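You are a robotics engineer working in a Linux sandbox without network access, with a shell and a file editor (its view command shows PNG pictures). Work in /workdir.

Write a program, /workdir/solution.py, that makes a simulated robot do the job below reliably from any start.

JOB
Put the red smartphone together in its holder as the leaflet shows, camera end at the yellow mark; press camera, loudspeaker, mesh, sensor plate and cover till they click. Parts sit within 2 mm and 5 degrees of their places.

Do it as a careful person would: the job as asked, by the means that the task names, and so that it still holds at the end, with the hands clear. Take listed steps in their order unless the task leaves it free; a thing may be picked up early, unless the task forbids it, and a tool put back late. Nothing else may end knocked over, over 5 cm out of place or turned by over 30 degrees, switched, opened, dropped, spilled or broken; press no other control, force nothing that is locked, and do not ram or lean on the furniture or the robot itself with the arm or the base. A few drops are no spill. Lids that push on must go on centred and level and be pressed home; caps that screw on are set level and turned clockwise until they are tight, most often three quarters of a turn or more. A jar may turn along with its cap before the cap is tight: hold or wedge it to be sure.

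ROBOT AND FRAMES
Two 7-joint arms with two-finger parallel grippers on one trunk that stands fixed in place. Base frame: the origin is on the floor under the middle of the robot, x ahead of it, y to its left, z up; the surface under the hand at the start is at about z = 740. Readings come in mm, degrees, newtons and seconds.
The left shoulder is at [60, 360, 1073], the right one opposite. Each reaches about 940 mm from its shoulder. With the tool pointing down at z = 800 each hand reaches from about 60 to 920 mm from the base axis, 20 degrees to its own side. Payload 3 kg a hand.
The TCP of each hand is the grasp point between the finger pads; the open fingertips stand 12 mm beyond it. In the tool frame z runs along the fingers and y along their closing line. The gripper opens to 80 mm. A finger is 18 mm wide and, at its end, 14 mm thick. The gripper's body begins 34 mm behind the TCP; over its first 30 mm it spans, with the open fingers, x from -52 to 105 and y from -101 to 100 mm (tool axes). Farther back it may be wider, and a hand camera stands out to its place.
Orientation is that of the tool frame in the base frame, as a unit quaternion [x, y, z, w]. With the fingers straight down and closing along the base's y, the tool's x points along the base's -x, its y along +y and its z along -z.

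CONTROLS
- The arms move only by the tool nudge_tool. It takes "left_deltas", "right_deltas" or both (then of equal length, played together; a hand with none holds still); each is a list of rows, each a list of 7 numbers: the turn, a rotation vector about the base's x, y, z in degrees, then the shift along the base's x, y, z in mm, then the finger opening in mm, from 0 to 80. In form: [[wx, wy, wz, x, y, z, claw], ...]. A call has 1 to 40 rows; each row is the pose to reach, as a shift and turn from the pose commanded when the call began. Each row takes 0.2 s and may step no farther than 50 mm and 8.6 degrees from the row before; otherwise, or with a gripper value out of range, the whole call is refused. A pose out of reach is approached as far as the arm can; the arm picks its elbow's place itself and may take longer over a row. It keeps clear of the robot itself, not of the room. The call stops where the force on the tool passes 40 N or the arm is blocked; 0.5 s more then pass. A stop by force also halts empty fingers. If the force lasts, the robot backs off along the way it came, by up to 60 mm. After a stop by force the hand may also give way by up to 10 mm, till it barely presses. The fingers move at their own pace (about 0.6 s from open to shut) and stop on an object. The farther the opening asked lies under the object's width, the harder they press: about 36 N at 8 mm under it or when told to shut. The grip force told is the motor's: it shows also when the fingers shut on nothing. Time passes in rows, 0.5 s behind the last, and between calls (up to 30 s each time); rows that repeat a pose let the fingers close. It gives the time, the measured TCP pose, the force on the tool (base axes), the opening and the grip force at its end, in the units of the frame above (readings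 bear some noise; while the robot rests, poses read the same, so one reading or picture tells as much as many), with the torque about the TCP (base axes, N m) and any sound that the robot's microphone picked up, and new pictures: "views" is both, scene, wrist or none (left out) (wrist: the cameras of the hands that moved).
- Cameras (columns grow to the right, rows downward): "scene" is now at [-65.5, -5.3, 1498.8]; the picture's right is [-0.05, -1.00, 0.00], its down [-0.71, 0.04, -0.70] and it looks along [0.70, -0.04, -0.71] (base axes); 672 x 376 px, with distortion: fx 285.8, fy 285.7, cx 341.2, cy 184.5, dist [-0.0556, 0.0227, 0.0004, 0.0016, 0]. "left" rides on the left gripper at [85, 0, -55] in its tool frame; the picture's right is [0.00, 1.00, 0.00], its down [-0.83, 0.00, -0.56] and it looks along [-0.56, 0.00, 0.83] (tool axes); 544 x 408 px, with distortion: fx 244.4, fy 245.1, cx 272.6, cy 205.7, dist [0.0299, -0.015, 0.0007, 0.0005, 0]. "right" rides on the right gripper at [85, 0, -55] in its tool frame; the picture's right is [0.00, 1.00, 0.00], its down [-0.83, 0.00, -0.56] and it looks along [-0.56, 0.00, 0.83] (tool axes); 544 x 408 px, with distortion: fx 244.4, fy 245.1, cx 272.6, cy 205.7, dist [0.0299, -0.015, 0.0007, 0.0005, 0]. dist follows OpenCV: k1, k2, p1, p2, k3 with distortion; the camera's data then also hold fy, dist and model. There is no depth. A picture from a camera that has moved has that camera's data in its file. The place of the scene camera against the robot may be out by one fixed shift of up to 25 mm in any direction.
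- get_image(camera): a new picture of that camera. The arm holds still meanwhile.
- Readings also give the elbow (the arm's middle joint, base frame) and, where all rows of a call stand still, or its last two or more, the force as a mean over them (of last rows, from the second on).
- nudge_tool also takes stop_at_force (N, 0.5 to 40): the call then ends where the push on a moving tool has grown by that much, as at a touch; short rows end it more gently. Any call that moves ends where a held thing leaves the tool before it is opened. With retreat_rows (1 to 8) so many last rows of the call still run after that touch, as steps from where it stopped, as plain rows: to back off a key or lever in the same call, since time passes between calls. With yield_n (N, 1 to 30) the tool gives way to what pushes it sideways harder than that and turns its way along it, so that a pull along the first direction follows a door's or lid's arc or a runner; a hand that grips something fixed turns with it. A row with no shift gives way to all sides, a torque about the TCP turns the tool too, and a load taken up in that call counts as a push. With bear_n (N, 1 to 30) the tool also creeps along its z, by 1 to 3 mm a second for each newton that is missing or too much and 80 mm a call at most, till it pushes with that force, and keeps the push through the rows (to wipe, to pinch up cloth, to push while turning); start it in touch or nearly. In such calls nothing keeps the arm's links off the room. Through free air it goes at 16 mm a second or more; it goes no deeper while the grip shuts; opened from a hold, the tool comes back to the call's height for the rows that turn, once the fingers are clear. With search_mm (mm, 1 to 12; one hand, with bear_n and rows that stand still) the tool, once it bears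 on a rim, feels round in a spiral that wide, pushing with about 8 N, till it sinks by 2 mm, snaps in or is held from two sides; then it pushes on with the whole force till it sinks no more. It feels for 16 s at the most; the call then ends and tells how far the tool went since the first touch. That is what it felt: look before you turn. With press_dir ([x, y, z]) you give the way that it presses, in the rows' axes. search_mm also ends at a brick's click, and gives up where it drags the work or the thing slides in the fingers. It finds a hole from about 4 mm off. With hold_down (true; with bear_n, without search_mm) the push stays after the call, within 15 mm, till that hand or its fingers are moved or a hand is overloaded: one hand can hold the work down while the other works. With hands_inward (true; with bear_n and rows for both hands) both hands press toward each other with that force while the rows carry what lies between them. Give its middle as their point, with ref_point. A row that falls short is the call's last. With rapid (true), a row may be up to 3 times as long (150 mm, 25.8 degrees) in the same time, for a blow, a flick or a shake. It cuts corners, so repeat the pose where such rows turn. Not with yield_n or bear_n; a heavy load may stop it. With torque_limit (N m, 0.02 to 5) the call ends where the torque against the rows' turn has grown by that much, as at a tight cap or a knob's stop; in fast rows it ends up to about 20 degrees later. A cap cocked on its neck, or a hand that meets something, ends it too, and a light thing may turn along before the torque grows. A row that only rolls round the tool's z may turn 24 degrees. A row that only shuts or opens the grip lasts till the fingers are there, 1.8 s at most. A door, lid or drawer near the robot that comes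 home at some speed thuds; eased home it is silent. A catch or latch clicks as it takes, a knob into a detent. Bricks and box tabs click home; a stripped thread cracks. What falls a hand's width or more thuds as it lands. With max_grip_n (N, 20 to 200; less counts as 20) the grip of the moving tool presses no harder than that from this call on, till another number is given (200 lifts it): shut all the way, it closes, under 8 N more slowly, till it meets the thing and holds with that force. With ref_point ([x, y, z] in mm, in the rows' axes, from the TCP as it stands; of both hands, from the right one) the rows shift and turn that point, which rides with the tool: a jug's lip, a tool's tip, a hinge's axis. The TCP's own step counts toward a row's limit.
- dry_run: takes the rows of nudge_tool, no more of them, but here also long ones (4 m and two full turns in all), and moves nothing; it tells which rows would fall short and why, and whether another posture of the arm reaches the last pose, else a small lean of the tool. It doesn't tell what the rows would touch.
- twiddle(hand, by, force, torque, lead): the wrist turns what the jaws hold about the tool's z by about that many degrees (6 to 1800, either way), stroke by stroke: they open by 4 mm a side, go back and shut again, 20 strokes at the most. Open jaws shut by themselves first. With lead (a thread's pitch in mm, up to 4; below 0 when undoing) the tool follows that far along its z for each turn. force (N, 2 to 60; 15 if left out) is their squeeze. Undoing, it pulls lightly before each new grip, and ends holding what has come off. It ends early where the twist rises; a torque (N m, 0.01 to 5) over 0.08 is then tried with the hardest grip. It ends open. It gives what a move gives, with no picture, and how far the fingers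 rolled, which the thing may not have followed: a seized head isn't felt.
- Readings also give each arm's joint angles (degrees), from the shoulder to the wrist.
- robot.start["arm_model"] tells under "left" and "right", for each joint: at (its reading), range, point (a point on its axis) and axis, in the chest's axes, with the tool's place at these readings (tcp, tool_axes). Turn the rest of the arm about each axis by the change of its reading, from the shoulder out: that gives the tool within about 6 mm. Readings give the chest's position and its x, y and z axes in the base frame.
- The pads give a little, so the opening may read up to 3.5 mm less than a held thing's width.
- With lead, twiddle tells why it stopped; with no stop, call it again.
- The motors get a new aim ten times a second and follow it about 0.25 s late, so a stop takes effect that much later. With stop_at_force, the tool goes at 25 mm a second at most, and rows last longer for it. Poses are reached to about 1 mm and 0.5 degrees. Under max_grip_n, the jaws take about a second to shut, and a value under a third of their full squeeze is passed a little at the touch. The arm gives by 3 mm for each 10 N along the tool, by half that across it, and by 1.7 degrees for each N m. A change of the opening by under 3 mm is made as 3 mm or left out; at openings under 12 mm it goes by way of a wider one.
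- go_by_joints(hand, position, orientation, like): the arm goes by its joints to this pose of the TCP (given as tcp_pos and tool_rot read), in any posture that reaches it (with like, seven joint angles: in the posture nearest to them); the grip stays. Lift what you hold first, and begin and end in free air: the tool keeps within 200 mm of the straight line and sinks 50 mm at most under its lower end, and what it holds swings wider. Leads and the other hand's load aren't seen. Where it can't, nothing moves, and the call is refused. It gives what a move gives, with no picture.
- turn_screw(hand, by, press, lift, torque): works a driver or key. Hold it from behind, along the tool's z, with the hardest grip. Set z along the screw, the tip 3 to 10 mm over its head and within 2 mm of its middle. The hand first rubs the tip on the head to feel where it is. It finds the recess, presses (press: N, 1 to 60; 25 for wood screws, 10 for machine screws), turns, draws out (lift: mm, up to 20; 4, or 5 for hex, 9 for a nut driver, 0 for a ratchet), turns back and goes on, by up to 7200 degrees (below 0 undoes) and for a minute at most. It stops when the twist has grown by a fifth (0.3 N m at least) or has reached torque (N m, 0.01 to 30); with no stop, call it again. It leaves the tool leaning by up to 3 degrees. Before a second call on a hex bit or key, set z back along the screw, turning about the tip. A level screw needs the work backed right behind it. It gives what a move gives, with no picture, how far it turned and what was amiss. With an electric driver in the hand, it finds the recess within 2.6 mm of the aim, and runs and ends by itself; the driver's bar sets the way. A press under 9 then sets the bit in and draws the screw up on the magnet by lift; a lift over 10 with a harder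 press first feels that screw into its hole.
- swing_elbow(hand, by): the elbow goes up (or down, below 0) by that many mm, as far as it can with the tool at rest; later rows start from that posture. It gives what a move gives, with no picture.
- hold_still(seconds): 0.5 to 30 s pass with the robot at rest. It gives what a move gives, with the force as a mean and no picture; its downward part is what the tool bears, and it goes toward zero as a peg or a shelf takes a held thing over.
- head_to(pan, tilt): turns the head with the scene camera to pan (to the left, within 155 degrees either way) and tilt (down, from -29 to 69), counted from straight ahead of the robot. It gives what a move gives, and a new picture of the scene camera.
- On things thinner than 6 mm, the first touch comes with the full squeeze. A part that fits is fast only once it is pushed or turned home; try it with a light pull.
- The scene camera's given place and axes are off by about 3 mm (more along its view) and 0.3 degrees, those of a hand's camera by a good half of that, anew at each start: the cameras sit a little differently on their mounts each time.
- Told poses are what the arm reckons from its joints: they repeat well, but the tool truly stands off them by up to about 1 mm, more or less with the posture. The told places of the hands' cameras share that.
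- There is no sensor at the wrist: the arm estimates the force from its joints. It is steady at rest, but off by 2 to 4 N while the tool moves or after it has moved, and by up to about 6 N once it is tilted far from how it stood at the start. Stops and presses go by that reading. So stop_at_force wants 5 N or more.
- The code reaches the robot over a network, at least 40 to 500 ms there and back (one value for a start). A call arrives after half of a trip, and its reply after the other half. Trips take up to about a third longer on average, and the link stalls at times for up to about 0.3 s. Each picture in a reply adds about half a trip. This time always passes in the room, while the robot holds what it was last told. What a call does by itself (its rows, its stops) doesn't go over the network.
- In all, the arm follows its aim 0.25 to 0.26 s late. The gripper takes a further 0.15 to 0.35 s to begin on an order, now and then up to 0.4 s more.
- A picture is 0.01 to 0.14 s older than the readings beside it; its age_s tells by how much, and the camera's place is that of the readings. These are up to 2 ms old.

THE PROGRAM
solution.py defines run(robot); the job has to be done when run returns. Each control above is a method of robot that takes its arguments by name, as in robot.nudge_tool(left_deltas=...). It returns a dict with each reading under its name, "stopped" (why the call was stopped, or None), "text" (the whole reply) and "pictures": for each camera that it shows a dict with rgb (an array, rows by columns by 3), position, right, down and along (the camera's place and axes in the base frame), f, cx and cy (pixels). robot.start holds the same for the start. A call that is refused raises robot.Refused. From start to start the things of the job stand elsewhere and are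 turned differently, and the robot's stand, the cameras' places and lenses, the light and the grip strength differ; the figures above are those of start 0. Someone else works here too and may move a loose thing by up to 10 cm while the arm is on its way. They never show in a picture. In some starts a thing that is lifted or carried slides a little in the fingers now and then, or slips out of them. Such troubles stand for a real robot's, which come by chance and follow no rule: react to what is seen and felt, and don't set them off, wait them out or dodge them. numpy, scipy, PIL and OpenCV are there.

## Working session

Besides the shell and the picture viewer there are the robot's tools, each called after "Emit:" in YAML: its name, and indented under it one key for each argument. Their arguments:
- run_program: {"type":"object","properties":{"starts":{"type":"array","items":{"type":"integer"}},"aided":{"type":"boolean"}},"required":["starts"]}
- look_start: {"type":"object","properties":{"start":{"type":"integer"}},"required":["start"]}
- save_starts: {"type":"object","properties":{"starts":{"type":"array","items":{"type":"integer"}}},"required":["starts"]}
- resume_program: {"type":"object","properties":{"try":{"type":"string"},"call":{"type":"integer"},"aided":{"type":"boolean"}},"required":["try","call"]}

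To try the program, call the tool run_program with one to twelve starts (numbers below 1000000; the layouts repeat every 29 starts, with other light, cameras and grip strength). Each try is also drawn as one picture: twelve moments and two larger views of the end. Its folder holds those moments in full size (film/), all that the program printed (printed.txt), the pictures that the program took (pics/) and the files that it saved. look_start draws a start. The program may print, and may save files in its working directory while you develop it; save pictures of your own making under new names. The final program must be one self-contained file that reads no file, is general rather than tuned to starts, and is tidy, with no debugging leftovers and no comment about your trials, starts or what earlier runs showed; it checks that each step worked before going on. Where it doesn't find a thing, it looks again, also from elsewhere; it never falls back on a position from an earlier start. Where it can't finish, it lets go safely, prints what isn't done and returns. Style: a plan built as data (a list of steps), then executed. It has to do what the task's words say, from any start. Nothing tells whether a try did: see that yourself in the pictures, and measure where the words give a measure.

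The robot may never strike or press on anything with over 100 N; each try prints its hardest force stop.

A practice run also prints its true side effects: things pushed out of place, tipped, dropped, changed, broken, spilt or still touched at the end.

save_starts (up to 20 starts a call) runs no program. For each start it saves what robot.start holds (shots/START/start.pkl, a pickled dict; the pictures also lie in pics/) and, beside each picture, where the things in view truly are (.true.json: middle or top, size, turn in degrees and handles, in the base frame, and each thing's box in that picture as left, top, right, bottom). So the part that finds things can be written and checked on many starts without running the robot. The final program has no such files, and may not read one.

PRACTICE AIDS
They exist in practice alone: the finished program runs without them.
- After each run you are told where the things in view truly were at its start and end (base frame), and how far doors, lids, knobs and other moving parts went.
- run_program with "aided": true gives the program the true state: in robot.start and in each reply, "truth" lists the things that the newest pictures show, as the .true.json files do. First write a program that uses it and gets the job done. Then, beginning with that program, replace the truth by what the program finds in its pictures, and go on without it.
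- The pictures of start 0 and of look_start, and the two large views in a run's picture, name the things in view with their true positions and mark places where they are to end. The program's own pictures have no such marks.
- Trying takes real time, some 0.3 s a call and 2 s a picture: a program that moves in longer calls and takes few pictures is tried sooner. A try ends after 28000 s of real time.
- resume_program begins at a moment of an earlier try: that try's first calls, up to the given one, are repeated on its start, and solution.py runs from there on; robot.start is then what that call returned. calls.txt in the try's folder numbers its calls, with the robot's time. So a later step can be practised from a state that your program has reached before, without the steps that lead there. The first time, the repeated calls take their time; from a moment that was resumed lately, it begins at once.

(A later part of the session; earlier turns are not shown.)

View /workdir/m.png

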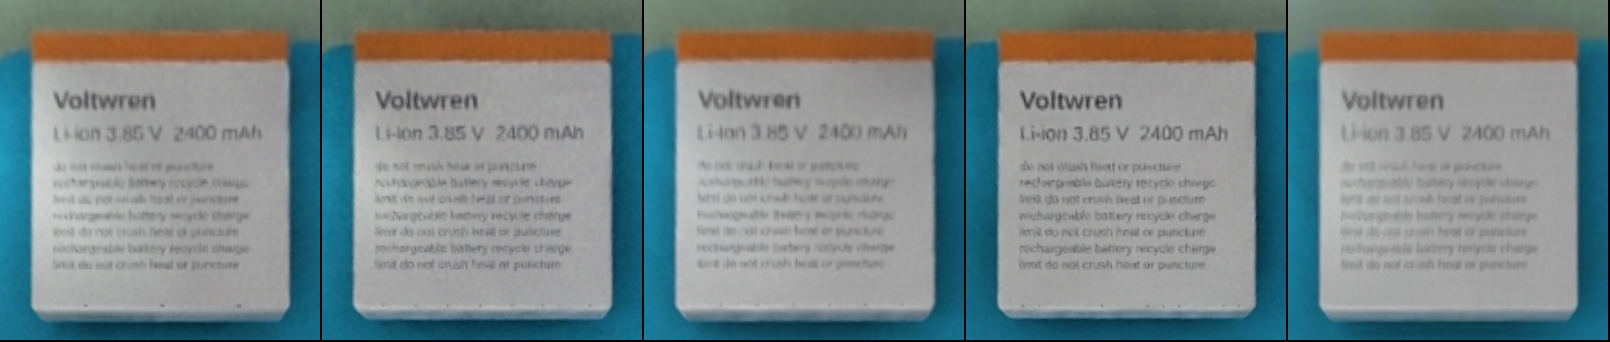

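```bash
cd /workdir && ls && wc src/*.py && cat src/a_head.py
```

```text
Ml.npy
Mr.npy
a1.py
base.py
cases.py
dev.py
devhooks.py
f.sh
g.sh
geo.py
holders.pkl
lay.py
m.png
m2.png
mk.sh
mont.py
old
p1.py
p2.py
p3.py
p4.py
p5.py
pics
runs
shots
show.py
side.pkl
solution.py
src
st.py
st2.py
start0
sub.py
t1.py
t10.py
t11.py
t12.py
t13.py
t14.py
t15.py
t16.py
t17.py
t18.py
t19.py
t2.py
t20.py
t21.py
t22.py
t23.py
t3.py
t4.py
t5.py
t6.py
t7.py
t8.py
t9.py
tab.py
v1.py
v2.py
v3.py
v4.py
v5.py
x1.py
x2.py
x3.py
x4.py
x5.py
x6.py
x7.py
x8.py
xc.py
xd.py
xf.py
xg.py
  242  1585 10924 src/a_head.py
  213  1311 10897 src/b1_vision.py
   78   653  4930 src/b2_spot.py
  181  1064  9281 src/c_arm.py
  123   985  6500 src/d_plan.py
  620  3821 33421 src/e_job.py
 1457  9419 75953 total
"""Assemble the red smartphone in its holder, in the order of the leaflet.

Every thing is known as a small 3-D model. A thing is found by drawing its model
into the hand camera's picture and moving it till drawing and picture agree. Each
part is measured where it lies, again in the fingers over its place, and once more
after it has been let go.

Units are mm, degrees and newtons; poses are 4 x 4 matrices in the base frame.
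A thing's own axes: y toward the phone's camera end, x to the right of that, z up
from its foot.
"""
from collections import namedtuple
from contextlib import suppress
from functools import cache
from itertools import product

import cv2
import numpy as np
from scipy import fft
from scipy.spatial.transform import Rotation

inv = np.linalg.inv


# ---------------------------------------------------------------- poses

def move(shift=(0, 0, 0), turn=(0, 0, 0)):
    """The pose with this shift and this rotation vector."""
    pose = np.eye(4)
    pose[:3, :3] = Rotation.from_rotvec(np.array(turn, float), degrees=True).as_matrix()
    pose[:3, 3] = shift
    return pose


def level(place, yaw=0.0):
    return move(place, (0, 0, yaw))


def turn_of(pose):
    return Rotation.from_matrix(pose[:3, :3]).as_rotvec(degrees=True)


def gap_between(a, b):
    """Shift and turn from pose a to pose b, in the axes of a."""
    step = inv(a) @ b
    return np.r_[step[:3, 3], turn_of(step)]


def yaw_of(pose):
    return np.degrees(np.arctan2(pose[1, 0] - pose[0, 1], pose[0, 0] + pose[1, 1]))


def heading(vector):
    return np.degrees(np.arctan2(vector[1], vector[0]))


def tilt_of(pose):
    return np.degrees(np.arccos(np.clip(pose[2, 2], -1, 1)))


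def wrap(angle):
    return (angle + 180) % 360 - 180


def raised(pose, by):
    return move((0, 0, by)) @ pose


def carry(pose, points):
    return np.asarray(points, float) @ pose[:3, :3].T + pose[:3, 3]


# ---------------------------------------------------------------- models

COLOURS = {
    'black': (24, 25, 28), 'soot': (16, 17, 20), 'slate': (36, 37, 42), 'grey': (90, 88, 95),
    'silver': (135, 132, 136), 'white': (160, 157, 162), 'glass': (25, 26, 38),
    'orange': (120, 72, 40), 'gold': (150, 115, 62), 'brass': (115, 78, 35),
    'green': (32, 70, 50), 'moss': (20, 42, 32), 'navy': (22, 32, 55), 'blue': (30, 46, 80),
    'yellow': (150, 128, 42), 'red': (100, 30, 38), 'rose': (112, 45, 58), 'flank': (50, 55, 60)}


def outline(x, y, width, length, radius, z):
    """Corners of a level rectangle with rounded corners."""
    radius = min(radius, width / 2 - 1e-3, length / 2 - 1e-3)
    arc = np.radians([0, 22.5, 45, 67.5, 90] if radius > 0 else [45])
    return [[x + sx * (width / 2 - radius) + radius * np.cos(a + k * np.pi / 2),
             y + sy * (length / 2 - radius) + radius * np.sin(a + k * np.pi / 2), z]
            for k, (sx, sy) in enumerate([(1, 1), (-1, 1), (-1, -1), (1, -1)]) for a in arc]


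def block(x, y, width, length, radius, z0, z1, top, side=None):
    """A block as patches: each is a colour and the corners of a convex body."""
    foot, lid = (outline(x, y, width, length, radius, z) for z in (z0, z1))
    return [(colour, corners) for colour, corners in ((side, foot + lid), (top, lid)) if colour]


def disc(x, y, diameter, z0, z1, top, side=None):
    return block(x, y, diameter, diameter, diameter, z0, z1, top, side)


def wall(x, y, width, length, z0, z1, peak):
    """A black wall whose top slopes up to a ridge."""
    inset = min(width, length) - 0.01
    return [('black', outline(x, y, width, length, 0, z0) + outline(x, y, width, length, 0, z1)
             + outline(x, y, width - inset, length - inset, 0, peak))]


Box = namedtuple('Box', 'pose size')    # the pose is that of its top


def box_round(patches):
    corners = np.vstack([corners for _, corners in patches])
    low, high = corners.min(axis=0), corners.max(axis=0)
    return Box(move((*(low + high)[:2] / 2, high[2])), (high - low)[:2])


class Model:
    """A thing's size (width, length, height), its patches, lowest first, and boxes round its blocks."""

    def __init__(self, size, blocks, symmetric=False, glossy=False):
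        self.size, self.symmetric = np.array(size, float), symmetric
        self.tint = np.eye(3, dtype=np.float32) - 0.27 * glossy    # takes most of the brightness out of a colour
        self.patches = [(colour, np.array(corners, float)) for block in blocks for colour, corners in block]
        heights = np.vstack([corners for _, corners in self.patches])[:, 2]
        self.foot, self.top = heights.min(), heights.max()
        self.blocks, self.boxes = blocks, [box_round(block) for block in blocks]
        self.small = self.size[:2].min() < 30       # it may roll over when it falls
        self.roll, self.upright = 0, np.eye(4)

    @cache
    def rolled(self, roll):
        """The thing on its side (90) or on its back (180), with its long side along y."""
        turn = move(turn=(0, roll, 0)) @ level((0, 0, 0), 90 * (self.size[0] > self.size[1]))
        size = np.abs(turn[:3, :3] @ self.size)
        upright = raised(turn @ move((0, 0, -self.size[2] / 2)), size[2] / 2)
        blocks = []
        for patches in self.blocks:
            if np.ptp(np.array(patches[0][1])[:, 2]) > 0:
                body = carry(upright, patches[0][1])
                blocks.append([(patches[0][0], body), (patches[-1][0], body[body[:, 2] > body[:, 2].max() - 0.4])])
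        other = Model(size, sorted(blocks, key=lambda block: block[1][1][:, 2].max()), self.symmetric)
        other.roll, other.upright = roll, upright
        return other


SIDES = (-1, 1)
FLOOR = 3.0                 # the pockets' floor over the frame's foot
RIDGE = 1.8                 # the pockets' walls over their floor
HOLDER_TOP = 12.0           # over the table
MAT_TOP = 3.0
PLINTH_TOP = 10.0


def pocket_wall(x, y, width, length):
    return wall(x, y, width, length, FLOOR, FLOOR + 0.6, FLOOR + RIDGE)


MODELS = {
    'holder': Model((110.8, 158.8, 0.0), [
        block(0, 0, 110.8, 158.8, 5, -HOLDER_TOP, 0, 'blue', 'flank'),
        block(0, 73.8, 30.1, 7.1, 0, 0, 0.1, 'yellow'),
        *[disc(46 * a, 68 * b, 5.9, 0, 1, 'white') for a in SIDES for b in SIDES],
        *[wall(x * a, y * b, *size, 0, 4.7, 8.3) for a in SIDES for b in SIDES
          for x, y, size in ((31.9, 58.5, (4.8, 17.8)), (25.4, 65.0, (17.8, 4.8)))]]),
    'frame': Model((58.0, 124.0, FLOOR), [
        block(0, 0, 58, 124, 8.1, 0, 1.6, 'slate', 'flank'),
        block(0, 0, 54.4, 120.6, 6.2, 1.6, FLOOR, 'grey', 'slate'),
        block(-9, -9.7, 22, 40, 0, FLOOR, FLOOR, 'soot'),
        block(14, -9.7, 7, 54, 0, FLOOR, FLOOR, 'orange'),
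        *[pocket_wall(0, 59.65 * a, 44, 1.1) for a in SIDES],
        *[pocket_wall(26.65 * a, 0, 1.1, 110) for a in SIDES],
        *[pocket_wall(0, y, 53.3, 2) for y in (44.5, 19.7, -39.1)],
        *[pocket_wall(25.4 * a, 32.1, 2, 24.8) for a in SIDES],
        *[pocket_wall(x, 52.1, 2, 15.1) for x in (-0.3, 13.85)],
        pocket_wall(0.3, -49.4, 2, 20.5)]),
    'camera': Model((23.8, 12.8, 4.4), [
        block(0, 0, 23.8, 12.8, 3.5, 0, 4.4, 'black', 'soot'),
        disc(5.5, 0, 6.6, 4.4, 6.6, 'silver', 'flank'), disc(-5.5, 0, 9.4, 4.4, 6.6, 'silver', 'flank'),
        disc(5.5, 0, 3.5, 6.6, 6.6, 'glass'), disc(-5.5, 0, 6.4, 6.6, 6.6, 'glass')]),
    'earpiece': Model((11.4, 12.8, 5.0), [
        block(0, 0, 11.4, 12.8, 1, 0, 5, 'silver', 'flank'),
        block(0, 0, 2.9, 8.9, 1.2, 5, 5, 'soot')], True),
    'motor': Model((10.4, 12.8, 5.0), [
        block(0, 0, 10.4, 12.8, 3.3, 0, 5, 'gold', 'flank'),
        disc(0, 0, 7.2, 5, 5, 'brass'), disc(0, 0, 5.8, 5, 5, 'gold')], True),
    'loudspeaker': Model((24.0, 18.2, 4.0), [
        block(0, 0, 23.9, 18.1, 3.4, 0, 4, 'slate', 'black'),
        block(0, -4.15, 19, 4.4, 0, 4, 4, 'soot'),
        *[block(0, -4.15 + 3.85 * a, 17.9, 0.9, 0, 4, 4.3, None, 'black') for a in SIDES],
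        *[block(10.9 * a, -4.15, 0.9, 5.4, 0, 4, 4.3, None, 'black') for a in SIDES],
        block(0, 4.47, 14.75, 6.7, 0.3, 4, 4.85, 'silver', 'flank')]),
    'mesh': Model((20.0, 5.8, 3.0), [
        block(0, 0, 20, 5.8, 1.35, 0, 3, 'black', 'soot'),
        *[block(2.38 * k, 0, 1.4, 2.6, 0, 3, 3, 'grey') for k in range(-3, 4)]], True),
    'port board': Model((24.6, 18.2, 4.0), [
        block(0, 0, 24.6, 18.2, 3.2, 0, 1.1, 'moss', 'moss'),
        block(0, 5.43, 22.2, 7.25, 0, 1.1, 3.8, 'green', 'moss'),
        block(-6.36, -5.2, 6.1, 7.3, 0.8, 1.1, 3.9, 'black', 'soot'),
        block(4, -5.2, 9.05, 7.4, 1.2, 1.1, 4.1, 'silver', 'flank'),
        block(3, 5.4, 10.1, 3.2, 0.4, 3.8, 4.3, 'gold')]),
    'main board': Model((48.0, 22.0, 3.5), [
        block(0, 0, 48, 22, 0.8, 0, 1, 'navy', 'navy'),
        block(4.37, 3, 9, 9, 0, 1, 1.5, 'soot', 'soot'),
        block(18.35, 0, 11.15, 19.3, 0.5, 1, 3.5, 'orange', 'slate'),
        block(-13.9, 0, 20.25, 19.3, 0.5, 1, 3.5, 'silver', 'flank')]),
    'sensor plate': Model((51.4, 22.0, 2.2), [
        *[block(25.2 * a, 0, 1, 20.2, 0, -2, 0, None, 'black') for a in SIDES],
        block(0, 0, 51.4, 22, 1.4, 0, 2.2, 'slate', 'black'),
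        block(-19.14, 0, 3.57, 16.2, 0, 2.2, 2.2, 'orange'), block(-12, 0, 13, 3.57, 0, 2.2, 2.2, 'orange'),
        block(0, 0, 12.2, 14.2, 5.05, 2.2, 2.65, 'white')]),
    'battery': Model((51.4, 56.0, 5.6), [
        block(0, 0, 51.4, 56, 1.4, 0, 5.6, 'white', 'silver'),
        block(0, 24.9, 51.4, 6.2, 0, 5.6, 5.6, 'orange')]),
    'cover': Model((58.0, 124.0, 9.8), [
        block(0, 0, 58, 124, 8.1, 0, 9.8, 'red', 'flank'),
        disc(-19, 52.3, 9, 9.8, 9.8, 'black'), disc(-8, 52.3, 6.2, 9.8, 9.8, 'black'),
        block(0, 31.7, 10.8, 14, 4.6, 9.8, 9.8, 'rose')], glossy=True),
}

TIP = 12.0                  # fingertips beyond the TCP
FINGER_WIDTH = 18.0
FINGER_THICK = 14.0
DOWN = move(turn=(0, 180, 0))   # fingers straight down, hand camera on the robot's side
TIPS = move((0, 0, TIP)) @ DOWN  # tool to the point between the fingertips; its z runs back up the fingers


def finger_model(gap):
    """The black pads and the metal behind them, from the point between the fingertips."""
    def patch(colour, side, xs, profile):
        return colour, [[x, side * (gap / 2 + y), z] for x in xs for y, z in profile]

    near, far, low, high = -9.1, 9.95, 2.95, 16.75
    fingers = []
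    for a in SIDES:
        pad = patch('black', a, (near, far), [(0.7, low), (9.3, low), (9.3, high), (0.7, high)])
        dome = patch('black', a, (near + 3.6, far - 3.6), [(0, 0.65), (0, 19.05)])
        fingers.append([patch('silver', a, [near], [(7, low), (14, low), (14.15, high), (7, high)]),
                        patch('white', a, (near, far), [(7.3, high), (18.3, high + 9)]),
                        ('black', pad[1] + dome[1]),
                        patch('slate', a, (near, far), [(0.7, high), (9.3, high)])])
    return Model((FINGER_WIDTH, gap + 2 * FINGER_THICK, high), fingers)
```

```bash
cd /workdir && cat src/b1_vision.py src/b2_spot.py
```

```text
# ---------------------------------------------------------------- pictures

def told_camera(picture):
    axes = np.stack([picture['right'], picture['down'], picture['along']], axis=1)
    return move(picture['position'], Rotation.from_matrix(axes).as_rotvec(degrees=True))


class Shot:
    """A picture without distortion and its camera's pose; for a hand's camera also the fingers' pose and gap."""

    def __init__(self, picture, camera, tips=None, gap=80.0):
        self.lens = np.array([[picture['f'], 0, picture['cx']],
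                              [0, picture.get('fy', picture['f']), picture['cy']], [0, 0, 1]])
        height, width = picture['rgb'].shape[:2]
        maps = cv2.initUndistortRectifyMap(self.lens, np.array(picture.get('dist', np.zeros(5)), float),
                                           None, self.lens, (width, height), cv2.CV_32FC1)
        self.rgb = cv2.remap(picture['rgb'].astype(np.float32), *maps, cv2.INTER_CUBIC,
                             borderMode=cv2.BORDER_REPLICATE)
        self.picture, self.camera, self.tips, self.gap = picture, camera, tips, gap
        inside = (maps[0] > 2) & (maps[0] < width - 3) & (maps[1] > 2) & (maps[1] < height - 3)
        self.open_view = self.clear = inside    # all but the hand, with and without the fingertips
        if tips is None:
            return
        hand = np.zeros(inside.shape, np.uint8)
        hand[int(self.pixels(carry(tips, [40, 0, 45]))[1]) - 3:] = 1
        for a in SIDES:
            link = [[x, a * (gap / 2 + y), z] for x in (-11, 11) for y, z in ((9, 19), (16, 15), (16, 46), (45, 40))]
            fill_hull(hand, self.pixels(carry(tips, link)))
        self.open_view = inside & (hand == 0)
        for _, points in faces(self, finger_model(gap), tips):
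            fill_hull(hand, points)
        self.clear = inside & (grown(hand, 2) == 0)

    def matrix(self, pose):
        return self.lens @ (inv(self.camera) @ pose)[:3]

    def pixels(self, points):
        image = carry(inv(self.camera), points) @ self.lens.T
        return image[..., :2] / np.maximum(image[..., 2:], 1e-3)

    def from_above(self, centre, size, scale):
        """The level plane through centre, seen from above: picture, what of it is seen, pixel to base xy."""
        to_base = np.array([[1, 0, centre[0] * scale - size / 2], [0, -1, centre[1] * scale + size / 2], [0, 0, scale]]) / scale
        plane = self.matrix(move((0, 0, centre[2])))[:, [0, 1, 3]] @ to_base
        flags = cv2.INTER_LINEAR | cv2.WARP_INVERSE_MAP
        seen = cv2.warpPerspective(self.clear.astype(np.float32), plane, (size, size), flags=flags) > 0.99
        columns, rows = np.meshgrid(np.arange(size), np.arange(size))
        seen &= plane[2, 0] * columns + plane[2, 1] * rows + plane[2, 2] > 0
        image = cv2.warpPerspective(self.rgb, plane, (size, size), flags=flags)
        return blurred(image, 0.7), seen, to_base


def fill_hull(mask, points):
    hull = cv2.convexHull(np.clip(points, -3000, 3000).astype(np.float32))
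    cv2.fillConvexPoly(mask, np.round(hull).astype(np.int32), 1)


def grown(mask, by):
    return cv2.dilate(mask, cv2.getStructuringElement(cv2.MORPH_ELLIPSE, (2 * by + 1, 2 * by + 1)))


def blurred(image, sigma):
    return cv2.GaussianBlur(image, (0, 0), sigma).reshape(image.shape) if sigma else image


def project_faces(matrix, model):
    """The model's patches in pixels, in drawing order."""
    images = [(colour, corners @ matrix[:, :3].T + matrix[:, 3]) for colour, corners in model.patches]
    return [(colour, (image[:, :2] / np.maximum(image[:, 2:], 1e-3)).astype(np.float32)) for colour, image in images]


def faces(shot, model, pose):
    return project_faces(shot.matrix(pose), model)


def draw(patches, box, sharpness=1.25):
    """Each colour's share of each pixel in the box, and the share that no patch covers."""
    left, top, width, height = box
    shares, rest = {}, np.ones((height, width), np.float32)
    for colour, points in reversed(patches):
        share = shares.setdefault(colour, np.zeros_like(rest))
        x0, y0 = np.maximum(np.floor(points.min(axis=0)) - 3, (left, top)).astype(int)
        x1, y1 = np.minimum(np.ceil(points.max(axis=0)) + 4, (left + width, top + height)).astype(int)
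        if x0 >= x1 or y0 >= y1:
            continue
        hull = cv2.convexHull(points)[:, 0]
        edges = np.roll(hull, -1, axis=0) - hull
        lengths = np.hypot(*edges.T)
        real = lengths > 0.01
        if real.sum() < 3:
            continue
        normals = np.stack([-edges[real, 1], edges[real, 0]], axis=1) / lengths[real, None]
        by_row = normals[:, 1:] * np.arange(y0, y1, dtype=np.float32) - (normals * hull[real]).sum(1, keepdims=True)
        by_column = normals[:, :1] * np.arange(x0, x1, dtype=np.float32)
        depth = (by_row[:, :, None] + by_column[:, None, :]).min(axis=0)
        window = np.s_[y0 - top:y1 - top, x0 - left:x1 - left]
        cover = (0.5 + 0.5 * np.tanh(depth * np.float32(sharpness))) * rest[window]
        share[window] += cover
        rest[window] -= cover
    return shares, rest


class Comparison:
    """One picture against the drawing of a thing in front of its scenery."""

    def __init__(self, shot, model, pose, behind, before, held, blur):
        self.shot, self.model, self.blur = shot, model, blur
        region = np.zeros(shot.clear.shape, np.uint8)
        for _, points in faces(shot, model, pose):
            fill_hull(region, points)
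        hidden = np.zeros_like(region)
        for other, its_pose in before:
            for _, points in faces(shot, other, its_pose):
                fill_hull(hidden, points)
        region = grown(region, int(4 + 2 * blur)) & (shot.open_view if held else shot.clear) & (1 - grown(hidden, 2))
        self.pixels = int(region.sum())
        if self.pixels < 80:
            return
        self.box = left, top, width, height = cv2.boundingRect(region)
        self.mask = region[top:top + height, left:left + width].astype(np.float32)
        self.used = self.mask > 0
        self.norms = [blurred(self.mask, s) + 1e-6 for s in (blur, 3 + 2 * blur)]
        self.seen = self.edges(shot.rgb[top:top + height, left:left + width] @ model.tint)
        backdrop, bare = draw([], self.box)
        layers = []
        for other, its_pose in reversed(behind):
            backdrop, rest = draw(faces(shot, other, its_pose), self.box)
            layers += [share * bare for share in backdrop.values() if (share * bare).sum() > 2]
            bare = bare * rest
        self.backdrop = np.stack(layers + [bare], axis=2)

    def edges(self, image):
        """Band-pass within the mask, so that soft shadows count for little."""
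        image = image * self.mask[..., None]
        fine = blurred(image, self.blur) / self.norms[0][..., None]
        return (fine - 0.9 * blurred(image, 3 + 2 * self.blur) / self.norms[1][..., None])[self.used].astype(float)

    def layers(self, pose):
        shares, rest = draw(faces(self.shot, self.model, pose), self.box)
        return list(shares), np.concatenate([np.stack(list(shares.values()), axis=2),
                                             self.backdrop * rest[..., None]], axis=2)

    def linearise(self, pose, axes):
        """Normal equations for a small move along the axes, and how much of the picture the thing explains."""
        names, layers = self.layers(pose)
        basis, own = self.edges(layers), len(names)
        usual = np.array([COLOURS[name] for name in names], float) @ self.model.tint
        rest = np.linalg.pinv(basis[:, own:], 1e-4)
        drawn = basis[:, :own] @ usual
        drawn -= basis[:, own:] @ (rest @ drawn)
        gain = np.clip((drawn * self.seen).sum() / ((drawn ** 2).sum() + 1e-6), 0.4, 3.0)
        misfit = ((self.seen - basis[:, own:] @ (rest @ self.seen) - gain * drawn) ** 2).sum()
        scenery = self.edges(self.backdrop)
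        without = ((self.seen - scenery @ (np.linalg.pinv(scenery, 1e-4) @ self.seen)) ** 2).sum()
        pull = np.r_[np.full(own, 0.3 + self.blur), np.full(basis.shape[1] - own, 0.01)]
        wanted = np.vstack([gain * usual, np.full((basis.shape[1] - own, 3), 60.0)])
        weight = np.ones(len(basis))
        for _ in range(3):
            solve = inv(basis.T @ (basis * weight[:, None]) + np.diag(pull))
            colours = solve @ (basis.T @ (self.seen * weight[:, None]) + pull[:, None] * wanted)
            error = self.seen - basis @ colours
            squares = (error ** 2).mean(axis=1)
            weight = 1 / (1 + squares / ((9 * gain) ** 2 + 4 * self.blur * squares.mean()))
        slopes = []
        for axis in axes:
            step = np.eye(6)[axis] * 0.05
            change = (self.layers(pose @ move(step[:3], step[3:]))[1] - layers) @ colours.astype(np.float32)
            slope = self.edges(change) / 0.05
            slopes.append((slope - basis @ (solve @ (basis.T @ (slope * weight[:, None])))).ravel())
        slopes = np.array(slopes).reshape(len(axes), error.size)
        weighted = slopes * np.repeat(weight, 3) / (20 * gain) ** 2
        return weighted @ slopes.T, weighted @ error.ravel(), misfit, without


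Fit = namedtuple('Fit', 'pose score')
ROUGH = (5.0, 4.0, 3.0, 2.0, 1.4, 0.8, 0, 0)
FINE = (2.0, 1.4, 0.8, 0.4, 0, 0)
QUICK = (2.0, 1.0, 0.5)
GRAIN = 60.0                # the contrast of a bare surface, per pixel


def fit(shots, model, guess, spread, behind=(), before=(), held=False, blurs=FINE):
    """The pose near the guess at which the model looks most like the pictures.

    spread tells how far the guess may be off along and about the thing's own axes (0 holds an axis).
    The score is the part of the contrast in the thing's region that the thing explains.
    """
    spread = np.array(spread, float)
    axes = np.flatnonzero(spread)
    pose, score = guess, 0.0
    for blur in blurs:
        views = [Comparison(shot, model, pose, behind, before, held, blur) for shot in shots]
        terms = [view.linearise(pose, axes) for view in views if view.pixels >= 80]
        if not terms:
            return Fit(guess, 0.0)
        stiffness, force, misfit, without = (sum(term) for term in zip(*terms))
        step = np.zeros(6)
        step[axes] = np.linalg.solve(stiffness + np.diag(spread[axes] ** -2),
                                     force - gap_between(guess, pose)[axes] / spread[axes] ** 2)
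        step /= max(1.0, np.abs(step[:3]).max() / (1 + blur), np.abs(step[3:]).max() / 5)
        pose, score = pose @ move(step[:3], step[3:]), 1 - misfit / without
    return Fit(pose, score)


def best_of(shots, model, poses, behind, held=False):
    """The one of these poses that suits the pictures best."""
    return max(poses, key=lambda pose: fit(shots, model, pose, [0] * 6, behind, held=held, blurs=[1.5]).score)


def lengthwise(pose):
    return [pose @ move((0, along, 0)) for along in range(-15, 16, 3)]


def spot(views, model, height, span, detail=1, count=3):
    """The level poses at which the model, seen from above, best matches the pictures; the best first.

    Each view is a shot and the place round which to search it, as far as span.
    """
    scale = detail * min(1.0, 15 / np.sqrt(model.size[0] * model.size[1]) + 0.1)
    margin = max(4.0, 3 / scale)
    half = int((np.hypot(*model.size[:2]) / 2 + margin) * scale) + 2
    size = fft.next_fast_len(2 * int(span * scale + half), real=True)
    images, seen, to_base = map(np.array, zip(*(
        shot.from_above((*centre[:2], height + model.size[2]), size, scale) for shot, centre in views)))
    images = np.moveaxis(images, 3, 0) * seen
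    colours, power, seen = (fft.rfft2(field.astype(np.float32)) for field in (images, (images ** 2).sum(axis=0), seen))

    def mask(kernel):
        return fft.rfft2(kernel.astype(np.float32), (size, size)).conj()[..., None, :, :]

    def sums(spectrum):
        return fft.irfft2(spectrum, (size, size))[..., :size - 2 * half, :size - 2 * half]

    best, best_yaw = np.zeros((2, len(views), size - 2 * half, size - 2 * half), np.float32)
    for yaw in range(0, 180 if model.symmetric else 360, 10 // detail):
        view = np.array([[scale, 0, 0, half], [0, -scale, 0, half], [0, 0, 0, 1]]) @ level((0, 0, 0), yaw)
        shares, rest = draw(project_faces(view, model), (0, 0, 2 * half + 1, 2 * half + 1), 0.8)
        window = grown((rest < 0.5).astype(np.uint8), int(margin * scale))
        drawn = sum(np.multiply.outer(COLOURS[name], share) for name, share in shares.items())
        # Within the window the picture is taken as gain * drawn + rest * ground, with any colour for the ground.
        whole = mask(window)
        area, total = np.maximum(sums(seen * whole), 1), sums(power * whole)
        ground, ground_area = sums(colours * mask(window * rest)), np.maximum(sums(seen * mask(window * rest ** 2)), 1)
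        shared = sums(seen * mask(window * rest * drawn))
        match = sums((colours * mask(window * drawn)).sum(axis=0)) - (shared * ground).sum(axis=0) / ground_area
        strength = sums(seen * mask(window * (drawn ** 2).sum(axis=0))) - (shared ** 2).sum(axis=0) / ground_area
        gain = np.clip(match / np.maximum(strength, 1), 0.7, 2.2)
        misfit = total - (ground ** 2).sum(axis=0) / ground_area - 2 * gain * match + gain ** 2 * strength
        contrast = total - (sums(colours * whole) ** 2).sum(axis=0) / area
        score = (contrast - misfit) / (np.abs(contrast) + GRAIN * area) * np.clip(2.5 * area / int(window.sum()) - 1.5, 0, 1)
        best_yaw[score > best] = yaw
        best = np.maximum(best, score)
    found = []
    for scores, yaws, plane, _ in [(*view, n) for view in zip(best, best_yaw, to_base) for n in range(count)]:
        row, column = map(int, np.unravel_index(scores.argmax(), scores.shape))
        place = (plane @ (column + half, row + half, 1))[:2]
        found.append(Fit(level((*place, height), yaws[row, column]), float(scores[row, column])))
        cv2.circle(scores, (column, row), half, 0, -1)
    return sorted(found, key=lambda lead: -lead.score)


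def difference(one, other):
    """A change of colour counts fully; one of brightness, which may be a shadow's, counts little."""
    lights = [rgb.mean(axis=2) + 20 for rgb in (one, other)]
    hue = np.linalg.norm(one / lights[0][..., None] - other / lights[1][..., None], axis=2)
    return np.minimum(hue + 0.3 * np.abs(np.log(lights[0] / lights[1])), 0.5)


def surprises(shot, earlier, things, height, count=3):
    """Places in a level plane that look neither as in an earlier picture, nor like bare ground or a known thing."""
    image = blurred(shot.rgb, 0.8)
    size = image.shape[1::-1]
    now, then = (one.matrix(move((0, 0, height)))[:, [0, 1, 3]] for one in (shot, earlier))
    as_before = cv2.warpPerspective(blurred(earlier.rgb, 0.8), now @ inv(then), size)
    seen = shot.clear * (cv2.warpPerspective(earlier.clear.astype(np.float32), now @ inv(then), size) > 0.99)
    as_drawn = cv2.medianBlur(np.clip(image, 0, 255).astype(np.uint8), 41).astype(np.float32)
    for model, pose in things:
        shares, rest = draw(faces(shot, model, pose), (0, 0, *size))
        as_drawn = as_drawn * rest[..., None] + sum(
            share[..., None] * np.median(image[share >= 0.8 * share.max()], axis=0) for share in shares.values())
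    odd = cv2.erode(np.minimum(difference(image, as_before), difference(image, as_drawn)) * seen, None)
    clutter = difference(as_before, blurred(as_before, 4))
    odd = blurred(odd, 3) / (0.03 + blurred(clutter, 6))
    found = []
    for _ in range(count):
        row, column = map(int, np.unravel_index(odd.argmax(), odd.shape))
        place = inv(now) @ (column, row, 1)
        found.append(Fit(move((*place[:2] / place[2], height)), float(odd[row, column])))
        cv2.circle(odd, (column, row), 25, 0, -1)
    return found
```

```bash
cd /workdir && cat src/c_arm.py src/d_plan.py
```

```text
# ---------------------------------------------------------------- arms

TABLE = 740.0
HOVER = TABLE + 27          # the hand and its load pass over everything at this height
TRAVEL = TABLE + 33
ROW_SHIFT, ROW_TURN = 45.0, 8.0     # the longest step of one row
CARRY_SHIFT = 25.0
WRIST_BACK, WRIST_SIDE = 219.0, 88.0    # the wrist, from the fingertips
STRETCH = 712.0                         # the wrist's reach from the shoulder
YAW_RANGE = {'left': (-200, 110), 'right': (-110, 200)}  # from the direction in which the arm points
ELBOW_ROOM = 240.0          # round the parked hand


Thing = namedtuple('Thing', 'model pose')


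class Trouble(Exception):
    """A try that has to be begun again."""


def lean_and_yaw(tips):
    """The fingers' lean from upright, as a rotation vector in the hand's own axes, and their yaw."""
    axis = np.cross(tips[2, :3], [0, 0, 1])
    lean = axis / (np.linalg.norm(axis) + 1e-12) * tilt_of(tips)
    return lean, yaw_of(tips @ move(turn=-lean))


def underside(model):
    width, length = model.size[:2] / 2
    return np.array(list(product(np.linspace(-width, width, 9), np.linspace(-length, length, 17), [model.foot])))


@cache
def hand_points(opening, inner=0):
    """Points on the fingers, which shut by inner mm each, and on the underside of the gripper's body."""
    fingers = product(np.linspace(-9, 9, 7), np.linspace(-inner, FINGER_THICK, 8), (0, 12), SIDES)
    body = product((-105, -50, 0, 52), range(-100, 101, 25), [46])
    return np.array([[x, a * (opening / 2 + y), z] for x, y, z, a in fingers] + list(body))


class Arm:
    """One arm, steered by the pose of the point between its fingertips."""

    def __init__(self, robot, side):
        self.robot, self.side = robot, side
        start = robot.start
        self.shoulder = (np.array(start['chest position'])
                         + np.array(start['arm_model'][side]['point'][1]) @ np.array(start['chest axes']))
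        self.rest = level((500, 1.22 * self.shoulder[1], TABLE + 240))
        self.heard_click = False
        self.note(start)
        self.aim, self.opening = self.tips, 80.0     # as last commanded
        self.load = None                             # the part in the fingers: its model and its pose there
        self.mount = inv(self.tips) @ told_camera(start['pictures'][side])

    def note(self, reply):
        def reading(name):
            return np.array(reply[f'{self.side}_{name}'], float)

        tool = move(reading('tcp_pos'), Rotation.from_quat(reading('tool_rot')).as_rotvec(degrees=True))
        self.reply, self.tips = reply, tool @ TIPS
        self.gap, self.squeeze = float(reading('grip_width')), float(reading('finger_force'))
        self.heard_click |= any(sound in reply['text'].partition('heard')[2] for sound in ('snap', 'click'))

    def wrist_yaw(self, tips):
        """The yaw of this pose as the wrist would count it, and how far that is inside the wrist's range."""
        low, high = heading(carry(tips, (0, 0, WRIST_BACK)) - self.shoulder) + np.array(YAW_RANGE[self.side])
        middle = (low + high) / 2
        offset = wrap(lean_and_yaw(tips)[1] - middle)
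        return middle + offset, high - middle - abs(offset)

    def overreach(self, tips):
        shoulder = carry(inv(tips), self.shoulder)
        return np.hypot(shoulder[2] - WRIST_BACK, np.hypot(*shoulder[:2]) - WRIST_SIDE) - STRETCH

    def reaches(self, tips):
        apart = np.linalg.norm(tips[:2, 3] - self.rest[:2, 3] * (1, -1)) > ELBOW_ROOM
        return apart and self.overreach(tips) <= 0 and self.wrist_yaw(tips)[1] >= 0

    def drawn_in(self, tips):
        """The pose, moved toward the shoulder if it is out of reach."""
        home = (self.shoulder - tips[:3, 3]) * (1, 1, 0)
        return move(1.1 * max(0, self.overreach(tips)) * home / np.linalg.norm(home)) @ tips

    def clear(self, tips, opening, height):
        """The pose, raised if need be till the hand and its load are above the height."""
        lowest = carry(tips, hand_points(round(opening)))[:, 2].min()
        if self.load:
            lowest = min(lowest, carry(tips @ self.load.pose, underside(self.load.model))[:, 2].min())
        return raised(tips, max(0, height - lowest))

    def line(self, start, end, step=ROW_SHIFT):
        """Poses from start to end, the wrist turning the way that it can."""
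        a, b = (np.r_[pose[:3, 3], lean_and_yaw(pose)[0], self.wrist_yaw(pose)[0]] for pose in (start, end))
        shift, turn = np.linalg.norm(b[:3] - a[:3]), np.linalg.norm(b[3:6] - a[3:6]) + abs(b[6] - a[6])
        step = min(step, CARRY_SHIFT) if self.load else step
        count = int(np.ceil(max(shift / step + turn / 20, turn / ROW_TURN, 1)))
        poses = [level(p[:3], p[6]) @ move(turn=p[3:6]) for p in np.linspace(a, b, count + 1)[1:]]
        return poses if turn < 10 else [self.drawn_in(pose) for pose in poses]

    def play(self, poses, opening=None, **options):
        """Run through the poses; ends early where the robot stops the call."""
        self.opening = self.opening if opening is None else float(np.clip(opening, 0, 80))
        while poses:
            now, rows = self.aim @ inv(TIPS), []
            for self.aim in poses[:40]:
                tool = self.aim @ inv(TIPS)
                rows.append([*turn_of(tool @ inv(now)), *(tool[:3, 3] - now[:3, 3]), self.opening])
                if np.linalg.norm(rows[-1][:3]) > 150:
                    break
            poses = poses[len(rows):]
            try:
                self.note(self.robot.nudge_tool(**{f'{self.side}_deltas': np.round(rows, 3).tolist()},
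                                                **{k: v for k, v in options.items() if k != 'views' or not poses}))
            except self.robot.Refused as refusal:
                self.aim = self.tips
                raise Trouble(f'a move was refused ({refusal})') from refusal
            # The robot does not tell its commanded pose; the arm scatters round it by half a millimetre.
            miss = gap_between(self.aim, self.tips)
            lost = self.reply['stopped'] or np.abs(miss[:3]).max() > 2 or np.abs(miss[3:]).max() > 0.8
            self.aim = self.tips if lost else self.aim @ move(0.25 * miss[:3])
            if self.reply['stopped'] or np.abs(miss).max() > 4:
                break
            poses = poses and self.line(self.aim, poses[0])[:-1] + poses
        return self.reply

    def go(self, *stations, opening=None, step=ROW_SHIFT, rest=0, **options):
        """Move through free air, from station to station."""
        for _ in range(3):
            poses = [self.aim]
            for station in stations:
                if np.abs(gap_between(poses[-1], station)).max() > 0.8:
                    poses += self.line(poses[-1], station, step) + [station]
            self.play(poses[1:-1] + [stations[-1]] * (1 + rest), opening, **options)
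            if (stop := self.reply['stopped']):
                if self.load and 'left the tool' in stop:       # it fell some way back from where the hand has stopped
                    back = (poses[0] - self.tips)[:3, 3] * (1, 1, 0)
                    fallen = move(back * 30 / max(30, np.linalg.norm(back))) @ self.tips @ self.load.pose
                    self.load = Thing(self.load.model, inv(self.tips) @ fallen)
                if self.load or 'left the tool' not in stop:    # shut fingers that leave a part are no loss
                    raise Trouble(f"the {self.side} arm {stop.split(';')[0]}")
                continue
            miss = np.abs(gap_between(self.tips, stations[-1])).max()
            if miss < 2:
                return
            if miss > 20:
                break
            stations = stations[-1:]
        raise Trouble(f'the {self.side} arm fell short')

    def grip(self, opening, **options):
        self.play([self.aim] * 5, opening, **options)

    def settle(self, target, tolerance):
        """Come down onto the target till the arm happens to stop close to it; False if the hand is held up."""
        poses = self.line(self.aim, target, 3.0)
        for slack in np.linspace(1, 2, 10):
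            self.play(poses + [target], stop_at_force=12)
            miss = gap_between(target, self.tips)[:3]
            if self.reply['stopped'] or miss[2] > 1.1:
                return False
            if (np.abs(miss) < slack * np.array(tolerance)).all():
                break
            poses = [raised(target, 2.5), target]
        return True

    def shot(self):
        pictures = self.reply.get('pictures') or {}
        if self.side not in pictures:
            pictures = self.robot.get_image(camera=self.side)['pictures']
        return Shot(pictures[self.side], self.tips @ self.mount, self.tips, self.gap)

    def calibrate(self, shots):
        """Shift the camera on its mount till the open fingers appear where they are; gives the shots set right."""
        for blurs in (ROUGH, FINE):
            own = [Shot(shot.picture, self.mount, np.eye(4), shot.gap) for shot in shots]
            seen = fit(own, finger_model(shots[0].gap), np.eye(4), [20, 20, 20, 0, 0, 0], held=True, blurs=blurs)
            self.mount = inv(seen.pose) @ self.mount
        return [Shot(shot.picture, shot.tips @ self.mount, shot.tips, shot.gap) for shot in shots]


# ---------------------------------------------------------------- the plan

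# seat: the part's place on the frame (the frame's own is in the holder).
# across: the fingers take it by its sides, else by its ends.
# offset: how far off its middle they take it, to clear its neighbours and the holder's brackets.
# height: the fingertips over its foot.  hinge: how far its far edge is tipped up as it is set in.
Step = namedtuple('Step', 'part seat across offset height hinge clicks')
PLAN = [
    Step('frame', (0, 0, 0), True, 0, 0.4, 0, False),
    Step('camera', (-13.7, 52.3, FLOOR), False, 6.7, 2.0, 0, True),
    Step('earpiece', (6.8, 52.3, FLOOR), False, 0, 2.2, 0, False),
    Step('motor', (20.5, 52.3, FLOOR), False, 1.8, 2.8, 7, False),
    Step('loudspeaker', (13.7, -49.6, FLOOR), False, -6.7, 1.8, 0, True),
    Step('mesh', (13.7, -53.75, FLOOR + 4), False, -3, 1.2, 0, True),
    Step('port board', (-13.4, -49.6, FLOOR), False, 6, 1.8, 0, False),
    Step('main board', (0, 32.1, FLOOR), True, 0, 1.6, 0, False),
    Step('sensor plate', (0, 32.1, FLOOR + 3.6), True, 0, -0.8, 0, True),
    Step('battery', (0, -9.7, FLOOR), True, 0, 2.5, 0, False),
    Step('cover', (0, 0, 1.6), True, 0, 4.2, 0, True),
]
FRAME, BATTERY, COVER = PLAN[0], PLAN[-2], PLAN[-1]
LOOSE_UNDER_COVER = ('earpiece', 'motor', 'port board', 'battery')

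LOWEST_EDGE = 8.8           # of a leaning finger, from its middle
LEANS = range(-15, 36, 5)   # about the closing line; below 0 the camera goes down
SWINGS = (0, -10, 10, -20, 20)
BRACKETS_BEGIN = 39.0       # fingers farther than this from the frame's middle meet the holder's brackets
BACK_OF_BENCH = 170.0       # behind the holder's middle, where the leaflet leans
DETOUR = 100.0              # the cost of laying a part down to take it again
TOPPLE = 36.0               # the lean at which a part that stands on edge falls over
MEETING = np.array([600.0, 0.0, TABLE + 160])   # where a part passes from hand to hand
TRIES = 14

# hold: the fingertips' pose on the part.  swing: how far the closing fingers turn the part.
# direct: the part can be put into its seat, or be righted, like this.
Way = namedtuple('Way', 'cost hold across width swing direct')
# tips: the fingertips' pose as the part is taken.  way: None for a fingertip on its top.
# hinge: None if the part has to be laid down and taken anew.
Grip = namedtuple('Grip', 'arm tips opening way hinge')


@cache
def ways_to_hold(step, model):
    """The ways of taking a part between the fingers, the best first."""
    ways = []
    for across in (True, False):
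        width, length = model.size[[0, 1] if across else [1, 0]]
        offsets, low = np.array([0, -0.4, 0.4, -0.8, 0.8, -1, 1]) * min(length / 2 + 2, 48), model.foot + 0.3
        if model.roll == 180:       # by one end, which leaves the other end to the other hand
            useful = product([a * (0.1 * length + FINGER_WIDTH / 2) for a in SIDES if across], [low], [0])
        elif model.roll == 90:      # by both ends, so that a lean of the hand topples it
            useful = product([] if across else [0], [low], (0, -5, -10))
        else:
            spots = offsets[np.abs(offsets) < BRACKETS_BEGIN] if length > 70 else [step.offset]
            useful = product(spots if across == step.across else [], [step.height], LEANS)
        kinds = [(*kind, True) for kind in useful] + list(product(offsets, [low], LEANS, [False]))
        for (offset, height, lean, direct), flip, swing in product(kinds if width < 70 else (), (0, 180), SWINGS):
            height += 0.6 * LOWEST_EDGE * abs(np.sin(np.radians(lean)))    # a mere corner has to reach deeper
            upright = level((0, offset, height), flip + 90) if across else level((offset, 0, height), flip)
            cost = abs(lean) + 3 * abs(swing) + (0.2 * abs(offset) if direct else DETOUR + 25 * abs(offset) / length)
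            ways.append(Way(cost, upright @ move(turn=(0, lean, 0)), across, width, swing, direct))
    return sorted(ways, key=lambda way: way.cost)


def swung(way):
    """A part turned about the upright through the fingertips."""
    pivot = move(way.hold[:3, 3])
    return pivot @ level((0, 0, 0), way.swing) @ inv(pivot)


def hinged(model, angle):
    """A part tipped about its near edge."""
    edge = move((0, model.size[1] / 2, 0))
    return inv(edge) @ move(turn=(angle, 0, 0)) @ edge


def bite(model, pose, tips, across):
    """How far the pads reach down the part's sides, clear of its round corners, at the side where that is less."""
    width, length, height = model.size[[0, 1, 2] if across else [1, 0, 2]]
    spots = np.linspace(-1, 1, 41) * (length / 2 - 2.5)
    edges = [[(a * width / 2, t, height) if across else (t, a * width / 2, height) for t in spots] for a in SIDES]
    edges = carry(inv(tips) @ pose, edges)
    return np.where(np.abs(edges[..., 0]) < 8, edges[..., 2], 0).max(axis=1).min()


class Obstacles:
    """Upright boxes that the hand and its load have to keep out of."""

    def __init__(self, boxes):
        self.frames = np.array([inv(flattened(box.pose))[:2] for box in boxes])
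        self.halves = np.array([box.size / 2 for box in boxes])
        self.tops = np.array([box.pose[2, 3] for box in boxes])[:, None]

    def aside(self, points):
        """How far each point is beside each box."""
        within = self.frames[:, :, :3] @ points.T + self.frames[:, :, 3:]
        return (np.abs(within) - self.halves[:, :, None]).max(axis=1)

    def lift(self, points, ground):
        """How far the points have to rise to pass over the ground and the boxes; below 0 if they may sink."""
        over_boxes = (self.tops - points[:, 2])[self.aside(points) < 0.7]
        return 0.3 + over_boxes.max(initial=ground - points[:, 2].min())

    def clearance(self, points):
        """How far the points keep aside from the boxes that they are not above; 6 mm is plenty."""
        return self.aside(points)[points[:, 2] < self.tops].min(initial=6)


def edge_lift(model, pose):
    """How far its tilt lifts a thing's edges over its middle, across and along."""
    return np.abs(pose[2, :2]) * model.size[:2] / 2


def flattened(pose, height=None):
    return level((*pose[:2, 3], pose[2, 3] if height is None else height), yaw_of(pose))


def steadied(model, pose):
    """The pose without those tilts that are too slight to be told from none."""
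    lean, yaw = lean_and_yaw(pose)
    return level(pose[:3, 3], yaw) @ move(turn=lean * np.r_[edge_lift(model, pose)[::-1] > 0.9, 0])
```

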